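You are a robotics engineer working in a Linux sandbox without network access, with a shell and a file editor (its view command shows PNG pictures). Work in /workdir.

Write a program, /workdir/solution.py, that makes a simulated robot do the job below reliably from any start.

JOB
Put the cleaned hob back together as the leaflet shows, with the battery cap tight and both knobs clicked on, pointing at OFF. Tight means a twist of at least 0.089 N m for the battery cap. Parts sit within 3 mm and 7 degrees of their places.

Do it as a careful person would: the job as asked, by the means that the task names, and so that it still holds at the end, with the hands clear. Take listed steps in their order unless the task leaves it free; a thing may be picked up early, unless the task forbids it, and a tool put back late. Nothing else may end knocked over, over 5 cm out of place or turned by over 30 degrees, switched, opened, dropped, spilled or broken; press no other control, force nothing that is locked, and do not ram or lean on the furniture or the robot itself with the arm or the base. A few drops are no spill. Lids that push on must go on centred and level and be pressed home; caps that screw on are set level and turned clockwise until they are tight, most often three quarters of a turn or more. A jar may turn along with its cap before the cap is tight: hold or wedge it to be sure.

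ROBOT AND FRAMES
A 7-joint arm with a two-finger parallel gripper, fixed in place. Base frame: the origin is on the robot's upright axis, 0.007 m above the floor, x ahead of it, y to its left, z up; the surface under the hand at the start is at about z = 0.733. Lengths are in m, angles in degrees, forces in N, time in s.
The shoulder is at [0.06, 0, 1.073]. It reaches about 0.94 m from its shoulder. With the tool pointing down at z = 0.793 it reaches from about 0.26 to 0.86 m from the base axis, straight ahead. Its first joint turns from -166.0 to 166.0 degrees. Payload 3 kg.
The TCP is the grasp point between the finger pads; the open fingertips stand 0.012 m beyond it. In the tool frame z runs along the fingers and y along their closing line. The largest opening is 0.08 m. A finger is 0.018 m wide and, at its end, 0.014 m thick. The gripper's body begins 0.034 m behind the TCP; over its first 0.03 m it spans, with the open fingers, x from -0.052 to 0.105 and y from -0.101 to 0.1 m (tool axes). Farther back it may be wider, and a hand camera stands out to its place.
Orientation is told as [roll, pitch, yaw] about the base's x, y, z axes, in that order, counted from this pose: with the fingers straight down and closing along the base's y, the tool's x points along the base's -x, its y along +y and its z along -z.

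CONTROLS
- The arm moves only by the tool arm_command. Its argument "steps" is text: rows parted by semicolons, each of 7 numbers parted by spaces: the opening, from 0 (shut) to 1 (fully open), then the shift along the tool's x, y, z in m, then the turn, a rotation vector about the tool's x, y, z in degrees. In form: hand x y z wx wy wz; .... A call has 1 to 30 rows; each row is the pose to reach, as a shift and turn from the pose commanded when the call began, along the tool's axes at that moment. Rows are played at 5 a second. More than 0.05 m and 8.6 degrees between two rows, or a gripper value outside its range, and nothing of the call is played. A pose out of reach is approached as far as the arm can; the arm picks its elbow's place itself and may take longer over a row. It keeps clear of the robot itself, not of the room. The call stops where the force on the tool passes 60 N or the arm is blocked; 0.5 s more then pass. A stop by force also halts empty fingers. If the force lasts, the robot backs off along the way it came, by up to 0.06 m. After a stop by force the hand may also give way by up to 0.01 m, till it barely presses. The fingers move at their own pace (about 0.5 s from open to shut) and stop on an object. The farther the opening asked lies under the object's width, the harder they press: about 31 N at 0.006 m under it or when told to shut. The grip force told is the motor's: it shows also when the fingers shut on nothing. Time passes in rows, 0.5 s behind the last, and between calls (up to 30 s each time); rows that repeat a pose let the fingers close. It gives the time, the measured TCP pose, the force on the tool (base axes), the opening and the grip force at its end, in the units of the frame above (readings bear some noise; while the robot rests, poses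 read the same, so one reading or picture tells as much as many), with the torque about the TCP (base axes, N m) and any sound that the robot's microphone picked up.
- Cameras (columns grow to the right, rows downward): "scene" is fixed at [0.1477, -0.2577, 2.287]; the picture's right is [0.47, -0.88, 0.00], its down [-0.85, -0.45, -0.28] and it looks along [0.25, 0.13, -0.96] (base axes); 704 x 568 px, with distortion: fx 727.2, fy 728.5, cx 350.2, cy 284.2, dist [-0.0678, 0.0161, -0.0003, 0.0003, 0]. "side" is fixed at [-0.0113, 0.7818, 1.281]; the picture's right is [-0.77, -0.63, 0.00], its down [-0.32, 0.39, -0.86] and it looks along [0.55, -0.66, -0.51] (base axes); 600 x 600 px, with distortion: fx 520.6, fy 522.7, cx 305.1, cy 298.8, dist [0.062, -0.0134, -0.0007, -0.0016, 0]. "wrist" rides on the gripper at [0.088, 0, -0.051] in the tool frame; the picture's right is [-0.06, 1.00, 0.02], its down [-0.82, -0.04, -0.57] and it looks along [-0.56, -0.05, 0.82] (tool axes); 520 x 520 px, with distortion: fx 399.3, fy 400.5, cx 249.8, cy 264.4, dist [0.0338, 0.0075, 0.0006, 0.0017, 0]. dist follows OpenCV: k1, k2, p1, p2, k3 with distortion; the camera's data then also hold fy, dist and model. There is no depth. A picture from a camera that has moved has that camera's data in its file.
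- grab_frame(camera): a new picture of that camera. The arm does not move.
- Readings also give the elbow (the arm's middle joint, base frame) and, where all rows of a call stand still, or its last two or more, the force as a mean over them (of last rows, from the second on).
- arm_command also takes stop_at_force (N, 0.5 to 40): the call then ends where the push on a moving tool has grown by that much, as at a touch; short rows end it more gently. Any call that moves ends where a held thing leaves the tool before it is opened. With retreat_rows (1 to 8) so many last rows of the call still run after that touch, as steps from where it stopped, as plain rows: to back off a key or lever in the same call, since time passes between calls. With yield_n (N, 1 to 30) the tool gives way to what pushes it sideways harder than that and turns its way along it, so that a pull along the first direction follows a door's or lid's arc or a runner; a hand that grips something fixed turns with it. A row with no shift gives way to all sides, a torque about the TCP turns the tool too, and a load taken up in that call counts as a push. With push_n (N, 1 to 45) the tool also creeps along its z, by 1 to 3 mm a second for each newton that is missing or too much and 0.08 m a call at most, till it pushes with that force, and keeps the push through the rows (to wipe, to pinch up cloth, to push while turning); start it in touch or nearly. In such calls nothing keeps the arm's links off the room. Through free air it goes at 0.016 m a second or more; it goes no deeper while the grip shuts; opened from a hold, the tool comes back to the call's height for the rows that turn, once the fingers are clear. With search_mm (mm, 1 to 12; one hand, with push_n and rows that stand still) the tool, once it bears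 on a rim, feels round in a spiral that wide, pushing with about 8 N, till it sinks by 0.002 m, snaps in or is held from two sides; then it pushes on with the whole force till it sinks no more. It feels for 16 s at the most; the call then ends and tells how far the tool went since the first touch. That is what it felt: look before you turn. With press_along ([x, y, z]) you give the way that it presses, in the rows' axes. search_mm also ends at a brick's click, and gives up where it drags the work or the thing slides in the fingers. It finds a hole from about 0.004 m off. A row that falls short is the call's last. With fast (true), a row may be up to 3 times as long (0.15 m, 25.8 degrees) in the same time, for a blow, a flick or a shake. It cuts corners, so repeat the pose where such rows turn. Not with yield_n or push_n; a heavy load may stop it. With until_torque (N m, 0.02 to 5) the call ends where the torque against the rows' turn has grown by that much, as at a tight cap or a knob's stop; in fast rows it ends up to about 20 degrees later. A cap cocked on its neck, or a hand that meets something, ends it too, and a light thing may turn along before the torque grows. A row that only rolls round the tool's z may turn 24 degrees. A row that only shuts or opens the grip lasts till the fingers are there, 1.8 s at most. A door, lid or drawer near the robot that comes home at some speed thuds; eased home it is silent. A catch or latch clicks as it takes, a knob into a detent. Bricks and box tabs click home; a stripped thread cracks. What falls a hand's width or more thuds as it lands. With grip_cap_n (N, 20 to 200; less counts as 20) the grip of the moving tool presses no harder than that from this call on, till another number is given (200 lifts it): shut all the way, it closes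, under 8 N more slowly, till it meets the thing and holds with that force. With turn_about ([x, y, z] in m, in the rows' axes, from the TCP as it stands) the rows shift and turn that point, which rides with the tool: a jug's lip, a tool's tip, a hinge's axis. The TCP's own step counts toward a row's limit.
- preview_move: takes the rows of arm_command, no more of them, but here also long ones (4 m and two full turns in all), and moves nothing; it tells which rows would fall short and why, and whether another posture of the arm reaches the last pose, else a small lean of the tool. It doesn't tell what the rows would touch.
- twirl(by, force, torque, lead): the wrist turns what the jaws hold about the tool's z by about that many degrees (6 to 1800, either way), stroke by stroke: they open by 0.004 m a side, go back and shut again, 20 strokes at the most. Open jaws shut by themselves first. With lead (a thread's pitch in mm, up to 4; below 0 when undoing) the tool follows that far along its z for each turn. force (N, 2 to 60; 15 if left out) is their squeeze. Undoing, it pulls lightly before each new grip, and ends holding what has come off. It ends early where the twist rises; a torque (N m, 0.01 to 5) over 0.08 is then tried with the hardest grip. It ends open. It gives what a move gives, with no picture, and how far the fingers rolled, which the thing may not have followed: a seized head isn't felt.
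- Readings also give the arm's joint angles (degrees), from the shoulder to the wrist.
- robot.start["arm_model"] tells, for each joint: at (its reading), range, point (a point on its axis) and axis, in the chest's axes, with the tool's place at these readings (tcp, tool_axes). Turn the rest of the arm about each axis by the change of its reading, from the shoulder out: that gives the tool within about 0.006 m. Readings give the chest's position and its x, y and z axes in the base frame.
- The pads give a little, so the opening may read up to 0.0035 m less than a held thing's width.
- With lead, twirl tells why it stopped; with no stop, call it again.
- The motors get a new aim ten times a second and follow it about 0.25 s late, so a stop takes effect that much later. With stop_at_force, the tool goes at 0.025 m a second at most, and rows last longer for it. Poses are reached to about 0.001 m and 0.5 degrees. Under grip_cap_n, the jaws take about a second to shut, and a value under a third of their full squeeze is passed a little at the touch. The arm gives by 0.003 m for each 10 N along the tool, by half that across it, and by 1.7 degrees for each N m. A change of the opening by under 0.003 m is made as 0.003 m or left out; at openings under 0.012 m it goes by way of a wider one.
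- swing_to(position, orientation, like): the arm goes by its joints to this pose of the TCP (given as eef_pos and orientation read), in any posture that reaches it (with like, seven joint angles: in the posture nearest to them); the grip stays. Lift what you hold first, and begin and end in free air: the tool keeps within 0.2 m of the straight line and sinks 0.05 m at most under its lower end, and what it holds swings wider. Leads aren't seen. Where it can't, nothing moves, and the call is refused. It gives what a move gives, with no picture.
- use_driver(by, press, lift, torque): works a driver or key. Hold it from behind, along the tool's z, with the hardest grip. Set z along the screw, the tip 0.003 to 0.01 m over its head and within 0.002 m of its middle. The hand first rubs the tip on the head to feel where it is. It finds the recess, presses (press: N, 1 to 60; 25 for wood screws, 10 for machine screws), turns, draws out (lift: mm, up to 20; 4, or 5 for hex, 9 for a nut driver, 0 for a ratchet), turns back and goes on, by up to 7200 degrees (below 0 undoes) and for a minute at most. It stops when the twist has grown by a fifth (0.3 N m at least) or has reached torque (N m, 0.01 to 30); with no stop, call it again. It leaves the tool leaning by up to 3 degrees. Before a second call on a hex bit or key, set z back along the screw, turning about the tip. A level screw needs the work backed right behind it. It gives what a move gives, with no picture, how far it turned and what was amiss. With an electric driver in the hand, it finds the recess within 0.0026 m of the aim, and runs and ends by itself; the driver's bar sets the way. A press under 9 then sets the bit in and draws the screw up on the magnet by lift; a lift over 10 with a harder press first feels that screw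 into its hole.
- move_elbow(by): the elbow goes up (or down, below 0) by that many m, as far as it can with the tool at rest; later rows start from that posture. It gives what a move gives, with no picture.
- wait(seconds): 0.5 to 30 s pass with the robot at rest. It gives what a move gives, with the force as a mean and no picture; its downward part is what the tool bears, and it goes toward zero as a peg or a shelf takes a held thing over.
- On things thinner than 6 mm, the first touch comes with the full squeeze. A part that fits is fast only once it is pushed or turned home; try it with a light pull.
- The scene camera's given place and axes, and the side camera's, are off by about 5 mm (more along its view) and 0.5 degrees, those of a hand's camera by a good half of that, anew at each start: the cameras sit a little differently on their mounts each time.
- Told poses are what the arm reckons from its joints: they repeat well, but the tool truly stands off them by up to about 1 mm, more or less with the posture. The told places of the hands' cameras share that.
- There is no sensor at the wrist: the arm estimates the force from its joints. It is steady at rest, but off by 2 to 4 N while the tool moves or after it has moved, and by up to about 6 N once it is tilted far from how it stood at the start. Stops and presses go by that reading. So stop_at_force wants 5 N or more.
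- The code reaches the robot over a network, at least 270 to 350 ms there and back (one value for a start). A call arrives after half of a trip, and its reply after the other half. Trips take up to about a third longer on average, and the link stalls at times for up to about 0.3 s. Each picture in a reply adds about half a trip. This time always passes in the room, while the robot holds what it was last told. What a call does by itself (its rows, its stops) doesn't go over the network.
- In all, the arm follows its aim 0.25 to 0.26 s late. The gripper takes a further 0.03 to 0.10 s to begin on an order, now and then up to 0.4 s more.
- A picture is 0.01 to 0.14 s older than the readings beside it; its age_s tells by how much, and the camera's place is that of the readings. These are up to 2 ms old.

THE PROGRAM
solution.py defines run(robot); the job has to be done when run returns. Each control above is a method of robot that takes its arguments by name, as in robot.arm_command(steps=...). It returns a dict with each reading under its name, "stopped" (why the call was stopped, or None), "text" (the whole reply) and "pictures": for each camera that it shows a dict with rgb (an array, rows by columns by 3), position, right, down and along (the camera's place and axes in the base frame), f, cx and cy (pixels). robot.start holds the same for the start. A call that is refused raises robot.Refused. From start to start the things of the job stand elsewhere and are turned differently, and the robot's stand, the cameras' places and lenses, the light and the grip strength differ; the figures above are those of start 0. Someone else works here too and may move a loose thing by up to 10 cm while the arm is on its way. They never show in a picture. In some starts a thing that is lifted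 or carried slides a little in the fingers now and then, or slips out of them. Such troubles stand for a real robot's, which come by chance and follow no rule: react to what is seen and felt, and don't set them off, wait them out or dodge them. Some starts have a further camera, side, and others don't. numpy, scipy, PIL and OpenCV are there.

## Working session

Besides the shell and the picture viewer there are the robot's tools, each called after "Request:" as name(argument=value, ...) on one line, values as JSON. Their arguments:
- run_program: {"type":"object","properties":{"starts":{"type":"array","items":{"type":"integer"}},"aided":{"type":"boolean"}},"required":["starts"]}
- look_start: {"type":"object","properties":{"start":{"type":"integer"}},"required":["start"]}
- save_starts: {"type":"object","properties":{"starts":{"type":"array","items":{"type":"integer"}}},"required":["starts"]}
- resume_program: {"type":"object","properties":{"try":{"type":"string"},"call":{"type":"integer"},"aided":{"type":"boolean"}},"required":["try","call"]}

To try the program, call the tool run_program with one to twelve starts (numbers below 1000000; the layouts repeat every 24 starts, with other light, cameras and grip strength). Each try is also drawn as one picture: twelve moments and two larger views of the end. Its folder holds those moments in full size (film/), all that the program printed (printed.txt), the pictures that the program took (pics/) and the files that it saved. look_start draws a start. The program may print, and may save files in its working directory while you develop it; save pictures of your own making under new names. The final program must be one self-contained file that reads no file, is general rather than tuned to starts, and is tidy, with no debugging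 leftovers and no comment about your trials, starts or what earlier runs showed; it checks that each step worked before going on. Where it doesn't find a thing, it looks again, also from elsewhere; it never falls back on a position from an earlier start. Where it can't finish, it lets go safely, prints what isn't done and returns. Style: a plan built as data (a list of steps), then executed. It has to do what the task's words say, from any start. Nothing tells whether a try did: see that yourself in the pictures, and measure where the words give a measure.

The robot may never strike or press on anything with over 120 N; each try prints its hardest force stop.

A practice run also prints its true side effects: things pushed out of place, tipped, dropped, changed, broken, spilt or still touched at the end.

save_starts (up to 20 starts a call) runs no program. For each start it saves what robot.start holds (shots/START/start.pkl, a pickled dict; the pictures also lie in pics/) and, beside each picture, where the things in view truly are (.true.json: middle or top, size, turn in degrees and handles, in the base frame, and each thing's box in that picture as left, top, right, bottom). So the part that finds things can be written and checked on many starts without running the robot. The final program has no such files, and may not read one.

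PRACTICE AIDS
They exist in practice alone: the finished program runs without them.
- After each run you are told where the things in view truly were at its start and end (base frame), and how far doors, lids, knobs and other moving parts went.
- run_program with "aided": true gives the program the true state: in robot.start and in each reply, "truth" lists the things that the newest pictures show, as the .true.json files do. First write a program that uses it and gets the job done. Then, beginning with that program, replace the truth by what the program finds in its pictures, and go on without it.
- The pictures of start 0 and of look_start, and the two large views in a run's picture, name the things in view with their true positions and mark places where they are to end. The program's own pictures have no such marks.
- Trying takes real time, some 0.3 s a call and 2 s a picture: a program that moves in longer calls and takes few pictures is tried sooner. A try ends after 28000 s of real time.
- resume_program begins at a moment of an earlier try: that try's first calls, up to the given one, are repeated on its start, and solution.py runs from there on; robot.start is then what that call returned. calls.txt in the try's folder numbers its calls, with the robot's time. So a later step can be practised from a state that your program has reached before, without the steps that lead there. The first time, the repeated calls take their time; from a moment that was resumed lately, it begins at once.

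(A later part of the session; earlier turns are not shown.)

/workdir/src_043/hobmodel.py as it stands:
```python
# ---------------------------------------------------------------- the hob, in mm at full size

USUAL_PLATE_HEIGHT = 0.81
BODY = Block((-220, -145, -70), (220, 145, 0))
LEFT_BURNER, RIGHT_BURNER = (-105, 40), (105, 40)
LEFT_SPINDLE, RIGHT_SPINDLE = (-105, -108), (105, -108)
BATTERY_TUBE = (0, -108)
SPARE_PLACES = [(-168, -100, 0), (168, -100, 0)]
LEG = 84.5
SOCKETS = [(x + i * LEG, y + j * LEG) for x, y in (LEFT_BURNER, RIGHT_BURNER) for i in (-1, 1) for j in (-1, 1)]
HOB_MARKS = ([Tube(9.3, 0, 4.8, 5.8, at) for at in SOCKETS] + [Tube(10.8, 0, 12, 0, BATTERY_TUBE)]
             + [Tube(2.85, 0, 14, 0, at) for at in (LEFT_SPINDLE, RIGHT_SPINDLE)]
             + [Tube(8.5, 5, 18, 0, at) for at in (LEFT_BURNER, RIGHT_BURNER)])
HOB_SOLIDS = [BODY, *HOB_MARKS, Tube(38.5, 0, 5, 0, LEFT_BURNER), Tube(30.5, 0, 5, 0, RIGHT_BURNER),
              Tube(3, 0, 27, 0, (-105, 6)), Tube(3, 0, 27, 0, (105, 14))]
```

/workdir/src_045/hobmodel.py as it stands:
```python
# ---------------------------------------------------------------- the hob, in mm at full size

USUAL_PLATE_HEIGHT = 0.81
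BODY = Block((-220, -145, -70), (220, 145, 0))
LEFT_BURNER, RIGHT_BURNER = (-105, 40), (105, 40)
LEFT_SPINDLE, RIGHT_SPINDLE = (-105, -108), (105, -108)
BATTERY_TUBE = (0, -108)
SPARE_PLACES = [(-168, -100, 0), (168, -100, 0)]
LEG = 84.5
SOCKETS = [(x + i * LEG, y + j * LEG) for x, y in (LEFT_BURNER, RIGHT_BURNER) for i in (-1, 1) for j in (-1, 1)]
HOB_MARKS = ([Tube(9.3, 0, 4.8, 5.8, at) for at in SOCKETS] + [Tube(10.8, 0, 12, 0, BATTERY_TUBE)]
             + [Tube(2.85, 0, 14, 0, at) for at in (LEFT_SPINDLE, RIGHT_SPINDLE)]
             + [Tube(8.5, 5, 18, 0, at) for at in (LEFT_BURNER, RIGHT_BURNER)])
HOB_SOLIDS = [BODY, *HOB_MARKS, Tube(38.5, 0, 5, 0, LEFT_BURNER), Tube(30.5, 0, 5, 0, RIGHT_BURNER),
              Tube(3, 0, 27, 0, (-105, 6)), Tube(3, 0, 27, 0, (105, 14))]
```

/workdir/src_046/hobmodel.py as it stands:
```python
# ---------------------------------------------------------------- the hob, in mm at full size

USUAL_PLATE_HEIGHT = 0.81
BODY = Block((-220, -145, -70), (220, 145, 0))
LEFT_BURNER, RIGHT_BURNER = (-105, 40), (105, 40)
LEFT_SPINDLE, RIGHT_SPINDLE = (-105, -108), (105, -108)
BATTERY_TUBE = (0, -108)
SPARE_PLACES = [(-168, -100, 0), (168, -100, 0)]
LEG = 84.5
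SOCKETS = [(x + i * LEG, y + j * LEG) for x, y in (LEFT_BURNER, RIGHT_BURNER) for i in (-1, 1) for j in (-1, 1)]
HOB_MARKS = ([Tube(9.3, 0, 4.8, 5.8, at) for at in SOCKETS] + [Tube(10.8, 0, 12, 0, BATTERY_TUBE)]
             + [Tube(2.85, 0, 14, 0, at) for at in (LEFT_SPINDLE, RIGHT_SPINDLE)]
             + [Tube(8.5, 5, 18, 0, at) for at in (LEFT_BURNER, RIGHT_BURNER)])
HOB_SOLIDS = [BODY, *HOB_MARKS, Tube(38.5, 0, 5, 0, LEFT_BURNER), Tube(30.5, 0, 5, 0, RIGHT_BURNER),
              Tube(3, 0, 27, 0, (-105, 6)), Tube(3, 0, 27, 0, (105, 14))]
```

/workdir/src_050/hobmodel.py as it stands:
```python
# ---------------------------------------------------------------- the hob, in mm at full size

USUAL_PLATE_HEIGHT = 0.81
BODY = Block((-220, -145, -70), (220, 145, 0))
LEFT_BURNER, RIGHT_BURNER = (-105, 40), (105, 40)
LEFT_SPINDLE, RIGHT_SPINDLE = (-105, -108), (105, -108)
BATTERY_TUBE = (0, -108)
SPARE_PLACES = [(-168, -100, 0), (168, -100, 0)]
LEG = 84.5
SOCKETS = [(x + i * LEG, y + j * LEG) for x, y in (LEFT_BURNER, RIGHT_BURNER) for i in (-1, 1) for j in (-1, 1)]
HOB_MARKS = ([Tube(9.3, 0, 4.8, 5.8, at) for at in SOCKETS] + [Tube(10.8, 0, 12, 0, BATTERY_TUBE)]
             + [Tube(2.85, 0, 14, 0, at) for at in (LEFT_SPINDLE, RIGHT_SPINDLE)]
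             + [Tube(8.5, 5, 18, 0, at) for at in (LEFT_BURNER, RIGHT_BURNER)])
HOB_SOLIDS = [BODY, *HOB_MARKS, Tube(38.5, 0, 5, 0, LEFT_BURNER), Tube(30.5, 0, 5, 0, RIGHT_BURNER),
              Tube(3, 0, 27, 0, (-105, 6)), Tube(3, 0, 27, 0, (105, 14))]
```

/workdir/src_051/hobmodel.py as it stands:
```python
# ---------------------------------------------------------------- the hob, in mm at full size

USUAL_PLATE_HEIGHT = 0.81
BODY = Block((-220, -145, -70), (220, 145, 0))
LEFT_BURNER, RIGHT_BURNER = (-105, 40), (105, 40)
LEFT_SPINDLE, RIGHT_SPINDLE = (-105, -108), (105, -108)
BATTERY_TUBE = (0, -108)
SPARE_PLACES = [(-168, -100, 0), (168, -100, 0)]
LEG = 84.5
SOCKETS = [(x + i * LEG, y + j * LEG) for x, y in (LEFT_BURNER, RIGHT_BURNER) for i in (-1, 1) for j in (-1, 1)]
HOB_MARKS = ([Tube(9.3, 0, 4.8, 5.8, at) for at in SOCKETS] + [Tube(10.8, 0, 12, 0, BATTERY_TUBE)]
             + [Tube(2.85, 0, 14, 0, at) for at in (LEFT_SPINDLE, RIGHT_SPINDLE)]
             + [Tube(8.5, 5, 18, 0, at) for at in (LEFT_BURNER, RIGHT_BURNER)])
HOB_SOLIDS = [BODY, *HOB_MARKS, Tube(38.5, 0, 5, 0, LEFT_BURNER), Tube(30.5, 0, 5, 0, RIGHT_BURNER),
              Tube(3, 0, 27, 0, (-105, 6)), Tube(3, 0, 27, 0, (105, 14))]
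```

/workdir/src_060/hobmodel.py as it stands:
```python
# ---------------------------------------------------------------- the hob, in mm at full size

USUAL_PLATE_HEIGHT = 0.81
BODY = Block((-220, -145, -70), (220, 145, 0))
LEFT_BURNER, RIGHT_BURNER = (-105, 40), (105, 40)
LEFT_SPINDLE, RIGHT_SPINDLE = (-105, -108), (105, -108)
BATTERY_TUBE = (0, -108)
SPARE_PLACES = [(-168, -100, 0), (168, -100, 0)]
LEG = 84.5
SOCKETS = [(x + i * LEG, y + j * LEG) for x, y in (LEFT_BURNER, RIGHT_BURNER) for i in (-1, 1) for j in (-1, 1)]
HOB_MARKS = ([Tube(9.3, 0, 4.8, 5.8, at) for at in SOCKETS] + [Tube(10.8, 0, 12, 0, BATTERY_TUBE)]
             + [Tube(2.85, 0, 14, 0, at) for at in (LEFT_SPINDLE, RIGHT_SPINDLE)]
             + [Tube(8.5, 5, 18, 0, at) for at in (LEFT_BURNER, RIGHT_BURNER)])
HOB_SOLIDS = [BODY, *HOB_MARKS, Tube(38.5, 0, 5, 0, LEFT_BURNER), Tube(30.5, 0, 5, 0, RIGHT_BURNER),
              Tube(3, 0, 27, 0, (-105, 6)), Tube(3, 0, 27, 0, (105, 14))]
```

Request:
run_program(starts=[4812,4813,4814,4815,4816,4817,4818,4819,4820,4821,4822,4823], aided=false)

```text
start 4812: the program ran to its end; ended at 1278 s after 543 calls; force stops 0; side effects: none; picture: runs/060_start4812/film.png
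truly, at the start (base frame, m): demonstration hob middle [0.464, 0.075, 0.796], turned -103.0 degrees; wide-holed drip bowl middle [0.578, 0.433, 0.756], turned -118.0 degrees; large burner head middle [0.723, 0.171, 0.759], turned -153.0 degrees; large flame ring middle [0.65, 0.629, 0.755], turned 151.0 degrees; large burner cap middle [0.728, 0.006, 0.757], turned 167.0 degrees; pan support middle [0.401, 0.46, 0.778], turned -106.0 degrees; narrow-holed drip bowl middle [0.821, -0.266, 0.756], turned -106.0 degrees; small burner head middle [0.674, 0.555, 0.759], turned -159.0 degrees; small flame ring middle [0.657, -0.417, 0.755], turned 17.0 degrees; small burner cap middle [0.563, -0.339, 0.757], turned 172.0 degrees; pan support middle [0.398, -0.3, 0.778], turned -87.0 degrees; spark battery middle [0.497, -0.409, 0.774], turned -52.0 degrees; gas knob middle [0.368, 0.598, 0.762], turned -54.0 degrees; gas knob middle [0.555, 0.549, 0.762], turned 30.0 degrees; battery cap middle [0.774, -0.101, 0.761], turned 47.0 degrees
truly, at the end (base frame, m): demonstration hob middle [0.464, 0.076, 0.796], turned -103.0 degrees; wide-holed drip bowl middle [0.523, 0.165, 0.823], turned -149.0 degrees; large burner head middle [0.523, 0.165, 0.831], turned -103.0 degrees; large flame ring middle [0.523, 0.166, 0.841], turned -58.0 degrees; large burner cap middle [0.523, 0.166, 0.849], turned -176.0 degrees; pan support middle [0.523, 0.165, 0.845], turned -103.0 degrees; narrow-holed drip bowl middle [0.479, -0.032, 0.823], turned -88.0 degrees; small burner head middle [0.479, -0.03, 0.831], turned -103.0 degrees; small flame ring middle [0.479, -0.03, 0.841], turned 35.0 degrees; small burner cap middle [0.479, -0.029, 0.849], turned -155.0 degrees; pan support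 middle [0.479, -0.031, 0.845], turned -13.0 degrees; spark battery middle [0.363, 0.098, 0.812], turned 42.0 degrees; gas knob middle [0.341, 0.0, 0.831], turned -104.0 degrees; gas knob middle [0.385, 0.197, 0.831], turned -105.0 degrees; battery cap middle [0.363, 0.098, 0.83], turned 108.0 degrees
The hob is back together.

start 4813: the program ran to its end; ended at 1627 s after 683 calls; force stops 0; side effects: none; picture: runs/060_start4813/film.png
truly, at the start (base frame, m): demonstration hob middle [0.529, 0.058, 0.791], turned -94.0 degrees; wide-holed drip bowl middle [0.658, -0.285, 0.75], turned -95.0 degrees; large burner head middle [0.712, -0.427, 0.752], turned 89.0 degrees; large flame ring middle [0.506, 0.554, 0.749], turned -103.0 degrees; large burner cap middle [0.758, 0.487, 0.75], turned -20.0 degrees; pan support middle [0.458, 0.405, 0.772], turned -80.0 degrees; narrow-holed drip bowl middle [0.644, 0.373, 0.75], turned -91.0 degrees; small burner head middle [0.777, 0.164, 0.752], turned -34.0 degrees; small flame ring middle [0.664, 0.603, 0.749], turned -48.0 degrees; small burner cap middle [0.801, -0.047, 0.75], turned -104.0 degrees; pan support middle [0.464, -0.325, 0.772], turned -178.0 degrees; spark battery middle [0.646, -0.409, 0.768], turned -20.0 degrees; gas knob middle [0.418, 0.537, 0.756], turned -135.0 degrees; gas knob middle [0.91, -0.26, 0.756], turned -72.0 degrees; battery cap middle [0.555, -0.48, 0.755], turned -63.0 degrees
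truly, at the end (base frame, m): demonstration hob middle [0.528, 0.058, 0.791], turned -94.0 degrees; wide-holed drip bowl middle [0.574, 0.158, 0.819], turned -93.0 degrees; large burner head middle [0.574, 0.16, 0.828], turned -90.0 degrees; large flame ring middle [0.575, 0.16, 0.838], turned -152.0 degrees; large burner cap middle [0.575, 0.16, 0.845], turned -159.0 degrees; pan support middle [0.575, 0.16, 0.841], turned -94.0 degrees; narrow-holed drip bowl middle [0.562, -0.048, 0.819], turned 87.0 degrees; small burner head middle [0.561, -0.049, 0.828], turned -94.0 degrees; small flame ring middle [0.562, -0.048, 0.838], turned 112.0 degrees; small burner cap middle [0.562, -0.048, 0.845], turned -107.0 degrees; pan support middle [0.562, -0.049, 0.841], turned -94.0 degrees; spark battery middle [0.421, 0.064, 0.807], turned 23.0 degrees; gas knob middle [0.428, 0.169, 0.827], turned -95.0 degrees; gas knob middle [0.415, -0.04, 0.827], turned -94.0 degrees; battery cap middle [0.421, 0.064, 0.826], turned 54.0 degrees
Setback: the narrow-holed drip bowl doesn't sit right.
Setback: the fingers met something beside the narrow-holed drip bowl.
Setback: the arm stopped: stopped in row 5: the held thing left the tool; the commanded pose is now the measured one.
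Setback: the arm stopped: stopped in row 8: the held thing left the tool; the commanded pose is now the measured one.
The hob is back together.

start 4814: the program ran to its end; ended at 1533 s after 655 calls; force stops 1, the hardest at 71 N; side effects: none; picture: runs/060_start4814/film.png
truly, at the start (base frame, m): demonstration hob middle [0.416, -0.046, 0.794], turned -97.0 degrees; wide-holed drip bowl middle [0.601, 0.295, 0.753], turned -122.0 degrees; large burner head middle [0.798, 0.26, 0.756], turned -1.0 degrees; large flame ring middle [0.812, 0.394, 0.752], turned -18.0 degrees; large burner cap middle [0.632, -0.27, 0.754], turned 64.0 degrees; pan support middle [0.425, 0.31, 0.775], turned -4.0 degrees; narrow-holed drip bowl middle [0.712, -0.518, 0.753], turned -101.0 degrees; small burner head middle [0.665, -0.149, 0.756], turned 134.0 degrees; small flame ring middle [0.71, 0.327, 0.752], turned -130.0 degrees; small burner cap middle [0.59, -0.473, 0.754], turned 19.0 degrees; pan support middle [0.354, -0.384, 0.775], turned -11.0 degrees; spark battery middle [0.402, -0.555, 0.771], turned 9.0 degrees; gas knob middle [0.554, 0.444, 0.759], turned 23.0 degrees; gas knob middle [0.495, -0.466, 0.759], turned -113.0 degrees; battery cap middle [0.622, 0.439, 0.758], turned -167.0 degrees
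truly, at the end (base frame, m): demonstration hob middle [0.415, -0.046, 0.794], turned -97.0 degrees; wide-holed drip bowl middle [0.467, 0.051, 0.822], turned 126.0 degrees; large burner head middle [0.466, 0.052, 0.83], turned -97.0 degrees; large flame ring middle [0.466, 0.052, 0.84], turned -157.0 degrees; large burner cap middle [0.467, 0.051, 0.848], turned 88.0 degrees; pan support middle [0.466, 0.052, 0.844], turned -7.0 degrees; narrow-holed drip bowl middle [0.442, -0.153, 0.822], turned -73.0 degrees; small burner head middle [0.441, -0.152, 0.83], turned -92.0 degrees; small flame ring middle [0.442, -0.152, 0.84], turned 165.0 degrees; small burner cap middle [0.443, -0.153, 0.848], turned 42.0 degrees; pan support middle [0.442, -0.151, 0.844], turned -7.0 degrees; spark battery middle [0.31, -0.034, 0.81], turned 18.0 degrees; gas knob middle [0.322, 0.068, 0.83], turned -99.0 degrees; gas knob middle [0.298, -0.136, 0.83], turned -95.0 degrees; battery cap middle [0.31, -0.034, 0.829], turned 94.0 degrees
Setback: the arm stopped: stopped in row 3: the held thing left the tool; the commanded pose is now the measured one.
Setback: the arm stopped: stopped in row 3: the held thing left the tool; the commanded pose is now the measured one.
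Setback: the arm stopped: stopped in row 12: the held thing left the tool; the commanded pose is now the measured one.
The hob is back together.

start 4815: the program ran to its end; ended at 1274 s after 558 calls; force stops 0; side effects: none; picture: runs/060_start4815/film.png
truly, at the start (base frame, m): demonstration hob middle [0.478, 0.063, 0.78], turned -75.0 degrees; wide-holed drip bowl middle [0.611, -0.269, 0.74], turned -107.0 degrees; large burner head middle [0.706, 0.228, 0.743], turned -150.0 degrees; large flame ring middle [0.756, -0.159, 0.739], turned 19.0 degrees; large burner cap middle [0.501, 0.646, 0.741], turned 140.0 degrees; pan support middle [0.389, 0.388, 0.762], turned -78.0 degrees; narrow-holed drip bowl middle [0.649, 0.409, 0.74], turned -95.0 degrees; small burner head middle [0.699, -0.38, 0.743], turned -1.0 degrees; small flame ring middle [0.555, -0.384, 0.739], turned -83.0 degrees; small burner cap middle [0.521, 0.439, 0.741], turned -52.0 degrees; pan support middle [0.41, -0.287, 0.762], turned 93.0 degrees; spark battery middle [0.519, -0.294, 0.758], turned 143.0 degrees; gas knob middle [0.772, -0.483, 0.746], turned 73.0 degrees; gas knob middle [0.458, 0.521, 0.746], turned -96.0 degrees; battery cap middle [0.284, 0.541, 0.745], turned 109.0 degrees
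truly, at the end (base frame, m): demonstration hob middle [0.478, 0.063, 0.78], turned -75.0 degrees; wide-holed drip bowl middle [0.489, 0.17, 0.807], turned -67.0 degrees; large burner head middle [0.488, 0.171, 0.815], turned -75.0 degrees; large flame ring middle [0.489, 0.171, 0.826], turned 4.0 degrees; large burner cap middle [0.489, 0.172, 0.833], turned 110.0 degrees; pan support middle [0.489, 0.17, 0.829], turned -75.0 degrees; narrow-holed drip bowl middle [0.541, -0.026, 0.807], turned -122.0 degrees; small burner head middle [0.54, -0.024, 0.815], turned -76.0 degrees; small flame ring middle [0.54, -0.024, 0.826], turned -38.0 degrees; small burner cap middle [0.54, -0.024, 0.833], turned -67.0 degrees; pan support middle [0.54, -0.024, 0.829], turned 105.0 degrees; spark battery middle [0.377, 0.036, 0.796], turned -177.0 degrees; gas knob middle [0.403, -0.061, 0.815], turned -77.0 degrees; gas knob middle [0.351, 0.134, 0.815], turned -77.0 degrees; battery cap middle [0.377, 0.036, 0.814], turned 175.0 degrees
Setback: the narrow-holed drip bowl is no longer where it was.
The hob is back together.

start 4816: the program ran to its end; ended at 1195 s after 534 calls; force stops 0; side effects: none; picture: runs/060_start4816/film.png
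truly, at the start (base frame, m): demonstration hob middle [0.488, 0.022, 0.793], turned -100.0 degrees; wide-holed drip bowl middle [0.679, 0.377, 0.753], turned -87.0 degrees; large burner head middle [0.628, -0.434, 0.755], turned 6.0 degrees; large flame ring middle [0.753, 0.073, 0.752], turned -38.0 degrees; large burner cap middle [0.759, 0.541, 0.753], turned -2.0 degrees; pan support middle [0.48, 0.421, 0.774], turned -93.0 degrees; narrow-holed drip bowl middle [0.73, -0.253, 0.753], turned -76.0 degrees; small burner head middle [0.754, -0.507, 0.755], turned 94.0 degrees; small flame ring middle [0.729, -0.075, 0.752], turned -85.0 degrees; small burner cap middle [0.814, 0.231, 0.753], turned -92.0 degrees; pan support middle [0.436, -0.331, 0.774], turned -73.0 degrees; spark battery middle [0.393, -0.504, 0.77], turned 70.0 degrees; gas knob middle [0.506, 0.565, 0.758], turned -24.0 degrees; gas knob middle [0.607, 0.477, 0.758], turned -91.0 degrees; battery cap middle [0.554, -0.288, 0.758], turned -159.0 degrees
truly, at the end (base frame, m): demonstration hob middle [0.488, 0.022, 0.793], turned -100.0 degrees; wide-holed drip bowl middle [0.545, 0.114, 0.82], turned -49.0 degrees; large burner head middle [0.544, 0.115, 0.828], turned -100.0 degrees; large flame ring middle [0.544, 0.115, 0.838], turned -64.0 degrees; large burner cap middle [0.544, 0.115, 0.845], turned -163.0 degrees; pan support middle [0.545, 0.115, 0.842], turned -100.0 degrees; narrow-holed drip bowl middle [0.508, -0.084, 0.82], turned -53.0 degrees; small burner head middle [0.508, -0.084, 0.828], turned -101.0 degrees; small flame ring middle [0.509, -0.084, 0.838], turned -95.0 degrees; small burner cap middle [0.509, -0.085, 0.845], turned -119.0 degrees; pan support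 middle [0.509, -0.084, 0.842], turned -10.0 degrees; spark battery middle [0.386, 0.041, 0.809], turned 136.0 degrees; gas knob middle [0.368, -0.058, 0.828], turned -100.0 degrees; gas knob middle [0.404, 0.14, 0.828], turned -101.0 degrees; battery cap middle [0.386, 0.041, 0.827], turned 162.0 degrees
The hob is back together.

start 4817: the program ran to its end; ended at 1437 s after 636 calls; force stops 0; side effects: none; picture: runs/060_start4817/film.png
truly, at the start (base frame, m): demonstration hob middle [0.437, -0.031, 0.788], turned -103.0 degrees; wide-holed drip bowl middle [0.692, -0.424, 0.749], turned 171.0 degrees; large burner head middle [0.505, -0.555, 0.752], turned 177.0 degrees; large flame ring middle [0.686, 0.042, 0.748], turned 8.0 degrees; large burner cap middle [0.55, 0.522, 0.75], turned 81.0 degrees; pan support middle [0.431, 0.302, 0.77], turned -91.0 degrees; narrow-holed drip bowl middle [0.725, 0.188, 0.749], turned -79.0 degrees; small burner head middle [0.724, 0.408, 0.752], turned -82.0 degrees; small flame ring middle [0.646, -0.269, 0.748], turned 122.0 degrees; small burner cap middle [0.563, 0.35, 0.75], turned 104.0 degrees; pan support middle [0.336, -0.41, 0.77], turned -91.0 degrees; spark battery middle [0.354, -0.517, 0.766], turned 30.0 degrees; gas knob middle [0.451, -0.601, 0.755], turned 4.0 degrees; gas knob middle [0.527, 0.439, 0.755], turned -15.0 degrees; battery cap middle [0.628, -0.561, 0.754], turned -91.0 degrees
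truly, at the end (base frame, m): demonstration hob middle [0.436, -0.031, 0.788], turned -103.0 degrees; wide-holed drip bowl middle [0.496, 0.056, 0.815], turned -153.0 degrees; large burner head middle [0.495, 0.058, 0.823], turned -103.0 degrees; large flame ring middle [0.495, 0.058, 0.833], turned -79.0 degrees; large burner cap middle [0.495, 0.059, 0.84], turned 39.0 degrees; pan support middle [0.495, 0.057, 0.836], turned -103.0 degrees; narrow-holed drip bowl middle [0.452, -0.136, 0.815], turned -70.0 degrees; small burner head middle [0.451, -0.135, 0.823], turned -103.0 degrees; small flame ring middle [0.452, -0.135, 0.833], turned 126.0 degrees; small burner cap middle [0.453, -0.135, 0.84], turned 92.0 degrees; pan support middle [0.451, -0.136, 0.836], turned -103.0 degrees; spark battery middle [0.337, -0.009, 0.804], turned 139.0 degrees; gas knob middle [0.315, -0.105, 0.823], turned -103.0 degrees; gas knob middle [0.359, 0.088, 0.823], turned -106.0 degrees; battery cap middle [0.337, -0.009, 0.822], turned 164.0 degrees
Setback: the knob doesn't sit right.
The hob is back together.

start 4818: the program ran to its end; ended at 1413 s after 600 calls; force stops 0; side effects: none; picture: runs/060_start4818/film.png
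truly, at the start (base frame, m): demonstration hob middle [0.434, 0.137, 0.779], turned -85.0 degrees; wide-holed drip bowl middle [0.623, -0.19, 0.738], turned 106.0 degrees; large burner head middle [0.613, 0.343, 0.741], turned 104.0 degrees; large flame ring middle [0.675, -0.438, 0.737], turned -150.0 degrees; large burner cap middle [0.579, 0.633, 0.739], turned -154.0 degrees; pan support middle [0.319, 0.455, 0.76], turned -87.0 degrees; narrow-holed drip bowl middle [0.507, 0.506, 0.738], turned -87.0 degrees; small burner head middle [0.808, -0.119, 0.741], turned -73.0 degrees; small flame ring middle [0.696, 0.473, 0.737], turned 89.0 degrees; small burner cap middle [0.678, 0.065, 0.739], turned -19.0 degrees; pan support middle [0.373, -0.229, 0.76], turned 0.0 degrees; spark battery middle [0.465, -0.384, 0.756], turned 162.0 degrees; gas knob middle [0.314, 0.636, 0.744], turned 80.0 degrees; gas knob middle [0.39, -0.413, 0.744], turned -1.0 degrees; battery cap middle [0.422, 0.654, 0.743], turned -2.0 degrees; hob leaflet middle [0.846, 0.179, 0.858], turned -84.0 degrees
truly, at the end (base frame, m): demonstration hob middle [0.434, 0.137, 0.779], turned -85.0 degrees; wide-holed drip bowl middle [0.463, 0.242, 0.807], turned 149.0 degrees; large burner head middle [0.462, 0.243, 0.815], turned -85.0 degrees; large flame ring middle [0.463, 0.244, 0.825], turned -100.0 degrees; large burner cap middle [0.463, 0.243, 0.832], turned 91.0 degrees; pan support middle [0.463, 0.243, 0.829], turned -84.0 degrees; narrow-holed drip bowl middle [0.482, 0.039, 0.807], turned -130.0 degrees; small burner head middle [0.482, 0.039, 0.815], turned -85.0 degrees; small flame ring middle [0.483, 0.04, 0.825], turned 34.0 degrees; small burner cap middle [0.483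, 0.039, 0.832], turned -119.0 degrees; pan support middle [0.483, 0.039, 0.829], turned 6.0 degrees; spark battery middle [0.329, 0.127, 0.795], turned -131.0 degrees; gas knob middle [0.319, 0.229, 0.814], turned -86.0 degrees; gas knob middle [0.339, 0.025, 0.814], turned -83.0 degrees; battery cap middle [0.329, 0.127, 0.813], turned -179.0 degrees
Setback: the wide-holed drip bowl is no longer where it was.
Setback: the knob doesn't sit right.
The hob is back together.

start 4819: the program ran to its end; ended at 1687 s after 696 calls; force stops 0; side effects: none; picture: runs/060_start4819/film.png
truly, at the start (base frame, m): demonstration hob middle [0.342, 0.323, 0.783], turned -47.0 degrees; wide-holed drip bowl middle [0.4, 0.798, 0.743], turned -40.0 degrees; large burner head middle [0.497, 0.501, 0.746], turned -8.0 degrees; large flame ring middle [0.887, 0.155, 0.742], turned -166.0 degrees; large burner cap middle [0.248, 0.717, 0.744], turned -29.0 degrees; pan support middle [0.07, 0.53, 0.765], turned -57.0 degrees; narrow-holed drip bowl middle [0.64, 0.111, 0.743], turned -170.0 degrees; small burner head middle [0.827, 0.043, 0.746], turned -72.0 degrees; small flame ring middle [0.649, 0.357, 0.742], turned 170.0 degrees; small burner cap middle [0.578, 0.355, 0.744], turned -48.0 degrees; pan support middle [0.5, 0.002, 0.765], turned -52.0 degrees; spark battery middle [0.516, -0.143, 0.761], turned 65.0 degrees; gas knob middle [0.757, 0.019, 0.749], turned -144.0 degrees; gas knob middle [0.122, 0.715, 0.749], turned 176.0 degrees; battery cap middle [-0.03, 0.611, 0.748], turned 4.0 degrees
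truly, at the end (base frame, m): demonstration hob middle [0.341, 0.321, 0.783], turned -48.0 degrees; wide-holed drip bowl middle [0.302, 0.421, 0.81], turned -100.0 degrees; large burner head middle [0.302, 0.42, 0.818], turned -48.0 degrees; large flame ring middle [0.303, 0.421, 0.828], turned 101.0 degrees; large burner cap middle [0.302, 0.422, 0.835], turned -47.0 degrees; pan support middle [0.302, 0.421, 0.831], turned -48.0 degrees; narrow-holed drip bowl middle [0.437, 0.273, 0.81], turned -129.0 degrees; small burner head middle [0.436, 0.273, 0.818], turned -48.0 degrees; small flame ring middle [0.437, 0.274, 0.828], turned -88.0 degrees; small burner cap middle [0.437, 0.274, 0.835], turned -171.0 degrees; pan support middle [0.435, 0.271, 0.831], turned -48.0 degrees; spark battery middle [0.265, 0.253, 0.799], turned 172.0 degrees; gas knob middle [0.332, 0.178, 0.817], turned -52.0 degrees; gas knob middle [0.198, 0.327, 0.817], turned -46.0 degrees; battery cap middle [0.265, 0.252, 0.817], turned -36.0 degrees
Setback: the arm stopped: stopped in row 5: the held thing left the tool; the commanded pose is now the measured one.
Setback: the small burner head is no longer where it was.
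Setback: the arm stopped: stopped in row 5: the held thing left the tool; the commanded pose is now the measured one.
Setback: the arm stopped: stopped in row 4: the held thing left the tool; the commanded pose is now the measured one.
The hob is back together.

start 4820: the program ran to its end; ended at 1401 s after 613 calls; force stops 0; side effects: none; picture: runs/060_start4820/film.png
truly, at the start (base frame, m): demonstration hob middle [0.473, -0.157, 0.788], turned -13.0 degrees; wide-holed drip bowl middle [0.548, -0.473, 0.747], turned -81.0 degrees; large burner head middle [0.52, 0.452, 0.749], turned 50.0 degrees; large flame ring middle [0.756, -0.374, 0.746], turned -120.0 degrees; large burner cap middle [0.658, 0.374, 0.747], turned 66.0 degrees; pan support middle [0.417, 0.132, 0.769], turned -17.0 degrees; narrow-holed drip bowl middle [0.709, 0.183, 0.747], turned -40.0 degrees; small burner head middle [0.596, 0.09, 0.749], turned 39.0 degrees; small flame ring middle [0.554, -0.58, 0.746], turned -45.0 degrees; small burner cap middle [0.366, 0.319, 0.747], turned -32.0 degrees; pan support middle [0.315, -0.434, 0.769], turned -99.0 degrees; spark battery middle [0.261, -0.607, 0.765], turned 126.0 degrees; gas knob middle [0.696, -0.529, 0.753], turned -74.0 degrees; gas knob middle [0.427, 0.294, 0.753], turned 167.0 degrees; battery cap middle [0.501, -0.586, 0.752], turned -116.0 degrees
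truly, at the end (base frame, m): demonstration hob middle [0.473, -0.157, 0.788], turned -13.0 degrees; wide-holed drip bowl middle [0.382, -0.095, 0.815], turned -156.0 degrees; large burner head middle [0.382, -0.096, 0.824], turned -13.0 degrees; large flame ring middle [0.382, -0.096, 0.834], turned -73.0 degrees; large burner cap middle [0.382, -0.096, 0.841], turned 23.0 degrees; pan support middle [0.381, -0.095, 0.837], turned -103.0 degrees; narrow-holed drip bowl middle [0.581, -0.142, 0.815], turned -3.0 degrees; small burner head middle [0.582, -0.141, 0.824], turned -13.0 degrees; small flame ring middle [0.582, -0.141, 0.834], turned 2.0 degrees; small burner cap middle [0.583, -0.141, 0.841], turned -105.0 degrees; pan support middle [0.581, -0.141, 0.837], turned -103.0 degrees; spark battery middle [0.449, -0.26, 0.804], turned 158.0 degrees; gas knob middle [0.349, -0.237, 0.823], turned -10.0 degrees; gas knob middle [0.55, -0.282, 0.823], turned -11.0 degrees; battery cap middle [0.45, -0.26, 0.822], turned 20.0 degrees; hob leaflet middle [0.843, -0.126, 0.863], turned -99.0 degrees
Setback: the narrow-holed drip bowl doesn't sit right.
Setback: the arm stopped: stopped in row 19: the held thing left the tool; the commanded pose is now the measured one.
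The hob is back together.

start 4821: the program ran to its end; ended at 1281 s after 553 calls; force stops 0; side effects: none; picture: runs/060_start4821/film.png
truly, at the start (base frame, m): demonstration hob middle [0.43, 0.327, 0.79], turned -62.0 degrees; wide-holed drip bowl middle [0.788, 0.157, 0.75], turned -70.0 degrees; large burner head middle [0.361, 0.773, 0.752], turned -139.0 degrees; large flame ring middle [0.655, 0.444, 0.749], turned 84.0 degrees; large burner cap middle [0.929, 0.103, 0.75], turned 55.0 degrees; pan support middle [0.147, 0.551, 0.772], turned -56.0 degrees; narrow-holed drip bowl middle [0.309, 0.642, 0.75], turned -54.0 degrees; small burner head middle [0.906, 0.028, 0.752], turned 120.0 degrees; small flame ring middle [0.521, 0.58, 0.749], turned 167.0 degrees; small burner cap middle [0.183, 0.782, 0.75], turned -10.0 degrees; pan support middle [0.598, -0.001, 0.772], turned -59.0 degrees; spark battery middle [0.778, -0.153, 0.767], turned 65.0 degrees; gas knob middle [0.836, -0.015, 0.755], turned 59.0 degrees; gas knob middle [0.08, 0.672, 0.755], turned 74.0 degrees; battery cap middle [0.025, 0.621, 0.754], turned -49.0 degrees
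truly, at the end (base frame, m): demonstration hob middle [0.425, 0.325, 0.79], turned -61.0 degrees; wide-holed drip bowl middle [0.41, 0.435, 0.818], turned -5.0 degrees; large burner head middle [0.41, 0.434, 0.826], turned -61.0 degrees; large flame ring middle [0.411, 0.435, 0.837], turned 98.0 degrees; large burner cap middle [0.411, 0.435, 0.844], turned -21.0 degrees; pan support middle [0.411, 0.435, 0.84], turned -61.0 degrees; narrow-holed drip bowl middle [0.509, 0.254, 0.818], turned 167.0 degrees; small burner head middle [0.508, 0.255, 0.826], turned -61.0 degrees; small flame ring middle [0.508, 0.254, 0.837], turned -134.0 degrees; small burner cap middle [0.508, 0.254, 0.844], turned -56.0 degrees; pan support middle [0.51, 0.254, 0.84], turned 29.0 degrees; spark battery middle [0.333, 0.274, 0.806], turned 121.0 degrees; gas knob middle [0.382, 0.184, 0.826], turned -59.0 degrees; gas knob middle [0.283, 0.364, 0.826], turned -65.0 degrees; battery cap middle [0.333, 0.274, 0.825], turned -117.0 degrees
The hob is back together.

start 4822: the program ran to its end; ended at 3336 s after 1260 calls; force stops 0; side effects: none; picture: runs/060_start4822/film.png
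truly, at the start (base frame, m): demonstration hob middle [0.446, -0.011, 0.793], turned -85.0 degrees; wide-holed drip bowl middle [0.639, -0.337, 0.752], turned -69.0 degrees; large burner head middle [0.727, 0.467, 0.754], turned 14.0 degrees; large flame ring middle [0.668, 0.148, 0.751], turned 156.0 degrees; large burner cap middle [0.687, 0.318, 0.752], turned 71.0 degrees; pan support middle [0.36, 0.321, 0.774], turned -87.0 degrees; narrow-holed drip bowl middle [0.554, 0.348, 0.752], turned -110.0 degrees; small burner head middle [0.497, -0.567, 0.754], turned 142.0 degrees; small flame ring middle [0.689, -0.473, 0.751], turned -150.0 degrees; small burner cap middle [0.511, -0.477, 0.752], turned -113.0 degrees; pan support middle [0.389, -0.361, 0.774], turned -87.0 degrees; spark battery middle [0.414, -0.562, 0.77], turned 32.0 degrees; gas knob middle [0.689, -0.087, 0.758], turned -35.0 degrees; gas knob middle [0.438, 0.496, 0.758], turned 104.0 degrees; battery cap middle [0.346, 0.572, 0.757], turned -132.0 degrees
truly, at the end (base frame, m): demonstration hob middle [0.446, -0.011, 0.793], turned -86.0 degrees; wide-holed drip bowl middle [0.478, 0.097, 0.822], turned -30.0 degrees; large burner head middle [0.478, 0.098, 0.831], turned -83.0 degrees; large flame ring middle [0.479, 0.098, 0.841], turned 146.0 degrees; large burner cap middle [0.48, 0.098, 0.849], turned 61.0 degrees; pan support middle [0.478, 0.098, 0.845], turned -85.0 degrees; narrow-holed drip bowl middle [0.494, -0.112, 0.822], turned -89.0 degrees; small burner head middle [0.493, -0.113, 0.831], turned -86.0 degrees; small flame ring middle [0.494, -0.113, 0.841], turned -130.0 degrees; small burner cap middle [0.495, -0.113, 0.849], turned -78.0 degrees; pan support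 middle [0.494, -0.114, 0.845], turned -86.0 degrees; spark battery middle [0.337, -0.019, 0.81], turned 78.0 degrees; gas knob middle [0.329, 0.086, 0.83], turned -87.0 degrees; gas knob middle [0.345, -0.125, 0.83], turned -89.0 degrees; battery cap middle [0.337, -0.019, 0.829], turned 34.0 degrees
Setback: the narrow-holed drip bowl doesn't go into its seat.
Setback: the large burner head is no longer where it was.
Setback: the large burner head is no longer where it was.
Setback: the small burner head doesn't go into its seat.
Setback: the hob has moved.
Setback: the small burner head is no longer where it was.
Setback: the small burner head doesn't go into its seat.
Setback: the small burner head is no longer where it was.
Setback: the small burner head doesn't go into its seat.
Setback: the small burner head doesn't go into its seat.
Setback: the small burner head is no longer where it was.
Setback: the large flame ring is no longer where it was.
Setback: the large flame ring is no longer where it was.
Setback: the knob is no longer where it was.
Setback: the knob is no longer where it was.
Setback: the knob is no longer where it was.
The hob is back together.

start 4823: the program ran to its end; ended at 1520 s after 663 calls; force stops 0; side effects: none; picture: runs/060_start4823/film.png
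truly, at the start (base frame, m): demonstration hob middle [0.444, -0.015, 0.795], turned -84.0 degrees; wide-holed drip bowl middle [0.63, 0.31, 0.754], turned 9.0 degrees; large burner head middle [0.724, -0.373, 0.756], turned 58.0 degrees; large flame ring middle [0.789, 0.397, 0.753], turned 17.0 degrees; large burner cap middle [0.578, 0.466, 0.754], turned -106.0 degrees; pan support middle [0.42, 0.356, 0.776], turned -73.0 degrees; narrow-holed drip bowl middle [0.538, -0.378, 0.754], turned -80.0 degrees; small burner head middle [0.307, 0.503, 0.756], turned 107.0 degrees; small flame ring middle [0.711, -0.148, 0.753], turned -116.0 degrees; small burner cap middle [0.695, 0.113, 0.754], turned 95.0 degrees; pan support middle [0.344, -0.362, 0.776], turned -89.0 degrees; spark battery middle [0.401, -0.526, 0.772], turned -105.0 degrees; gas knob middle [0.517, -0.511, 0.76], turned 134.0 degrees; gas knob middle [0.555, -0.582, 0.76], turned -50.0 degrees; battery cap middle [0.43, 0.547, 0.759], turned -142.0 degrees
truly, at the end (base frame, m): demonstration hob middle [0.443, -0.015, 0.795], turned -85.0 degrees; wide-holed drip bowl middle [0.472, 0.093, 0.823], turned -17.0 degrees; large burner head middle [0.472, 0.093, 0.832], turned -81.0 degrees; large flame ring middle [0.473, 0.093, 0.842], turned -83.0 degrees; large burner cap middle [0.473, 0.093, 0.85], turned -131.0 degrees; pan support middle [0.473, 0.093, 0.846], turned -85.0 degrees; narrow-holed drip bowl middle [0.492, -0.115, 0.823], turned -129.0 degrees; small burner head middle [0.492, -0.115, 0.832], turned -81.0 degrees; small flame ring middle [0.493, -0.115, 0.842], turned -94.0 degrees; small burner cap middle [0.493, -0.115, 0.85], turned -20.0 degrees; pan support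 middle [0.492, -0.115, 0.846], turned -85.0 degrees; spark battery middle [0.336, -0.025, 0.812], turned -72.0 degrees; gas knob middle [0.326, 0.079, 0.831], turned -83.0 degrees; gas knob middle [0.346, -0.129, 0.831], turned -85.0 degrees; battery cap middle [0.336, -0.025, 0.83], turned 177.0 degrees
Setback: the arm stopped: stopped in row 5: the held thing left the tool; the commanded pose is now the measured one.
Setback: the small flame ring is no longer where it was.
Setback: the arm stopped: stopped in row 17: the held thing left the tool; the commanded pose is now the measured one.
The hob is back together.
```

```bash
cd /workdir; cat > t41.py <<'E'
import numpy as np
# hob xy,yaw | left: bowl head ring cap support | right: same | knobs L,R, battery cap | yaws: heads, supports, knobs
D='''4812 464 76 -103|523 165 523 165 523 166 523 166 523 165|479 -32 479 -30 479 -30 479 -29 479 -31|385 197 341 0 363 98|-103 -103 -103 -13 -104 -105
4813 528 58 -94|574 158 574 160 575 160 575 160 575 160|562 -48 561 -49 562 -48 562 -48 562 -49|428 169 415 -40 421 64|-90 -94 -94 -94 -95 -94
4814 415 -46 -97|467 51 466 52 466 52 467 51 466 52|442 -153 441 -152 442 -152 443 -153 442 -151|322 68 298 -136 310 -34|-97 -92 -7 -7 -99 -95
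4815 478 63 -75|489 170 488 171 489 171 489 172 489 170|541 -26 540 -24 540 -24 540 -24 540 -24|351 134 403 -61 377 36|-75 -76 -75 105 -77 -77
4816 488 22 -100|545 114 544 115 544 115 544 115 545 115|508 -84 508 -84 509 -84 509 -85 509 -84|404 140 368 -58 386 41|-100 -101 -100 -10 -100 -101
4817 436 -31 -103|496 56 495 58 495 58 495 59 495 57|452 -136 451 -135 452 -135 453 -135 451 -136|359 88 315 -105 337 -9|-103 -103 -103 -103 -103 -106
4818 434 137 -85|463 242 462 243 463 244 463 243 463 243|482 39 482 39 483 40 483 39 483 39|319 229 339 25 329 127|-85 -85 -84 6 -86 -83
4819 341 321 -48|302 421 302 420 303 421 302 422 302 421|437 273 436 273 437 274 437 274 435 271|198 327 332 178 265 252|-48 -48 -48 -48 -52 -46
4820 473 -157 -13|382 -95 382 -96 382 -96 382 -96 381 -95|581 -142 582 -141 582 -141 583 -141 581 -141|349 -237 550 -282 450 -260|-13 -13 -103 -103 -10 -11
4821 425 325 -61|410 435 410 434 411 435 411 435 411 435|509 254 508 255 508 254 508 254 510 254|283 364 382 184 333 274|-61 -61 -61 29 -59 -65
4822 446 -11 -86|478 97 478 98 479 98 480 98 478 98|494 -112 493 -113 494 -113 495 -113 494 -114|329 86 345 -125 337 -19|-83 -86 -85 -86 -87 -89
4823 443 -15 -85|472 93 472 93 473 93 473 93 473 93|492 -115 492 -115 493 -115 493 -115 492 -115|326 79 346 -129 336 -25|-81 -81 -85 -85 -83 -85'''
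for l in D.split('\n'):
    h,a,b,k,y=[np.array(x.split(),float) for x in l.split('|')]
    c=lambda v:v.reshape(-1,2)@[1,1j]
    M=np.array([-105-108j,105-108j,-108j,0]); f,o=np.linalg.lstsq(np.c_[M,np.ones(4)],np.r_[c(k),c(h[1:3])],rcond=None)[0]
    e=np.abs(np.r_[c(a)-(o+f*(-105+40j)),c(b)-(o+f*(105+40j))]); yaw=np.degrees(np.angle(f))
    per=np.array([360,360,90,90,360,360]); dy=(y-yaw+per/2)%per-per/2
    print(int(h[0]),'worst %.1f mm (part %d), worst %.1f deg'%(e.max(),e.argmax(),abs(dy).max()),'resid %.1f'%abs(o+f*M-np.r_[c(k),c(h[1:3])]).max())
E
python3 t41.py; grep -n "BURNER\|SPINDLE" src/hobmodel.py | head -4
```

```text
4812 worst 2.1 mm (part 8), worst 2.4 deg resid 0.4
4813 worst 1.7 mm (part 0), worst 3.5 deg resid 0.5
4814 worst 1.7 mm (part 9), worst 4.7 deg resid 0.2
4815 worst 1.4 mm (part 3), worst 1.9 deg resid 0.4
4816 worst 2.0 mm (part 8), worst 0.6 deg resid 0.3
4817 worst 2.3 mm (part 8), worst 3.2 deg resid 0.4
4818 worst 1.1 mm (part 7), worst 1.6 deg resid 0.2
4819 worst 2.1 mm (part 9), worst 4.0 deg resid 0.4
4820 worst 1.3 mm (part 5), worst 2.7 deg resid 0.5
4821 worst 1.7 mm (part 2), worst 3.8 deg resid 0.4
4822 worst 2.1 mm (part 3), worst 3.3 deg resid 0.3
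4823 worst 0.7 mm (part 0), worst 3.6 deg resid 0.2
5:LEFT_BURNER, RIGHT_BURNER = (-105, 40), (105, 40)
6:LEFT_SPINDLE, RIGHT_SPINDLE = (-105, -108), (105, -108)
10:SOCKETS = [(x + i * LEG, y + j * LEG) for x, y in (LEFT_BURNER, RIGHT_BURNER) for i in (-1, 1) for j in (-1, 1)]
12:             + [Tube(2.85, 0, 14, 0, at) for at in (LEFT_SPINDLE, RIGHT_SPINDLE)]
```

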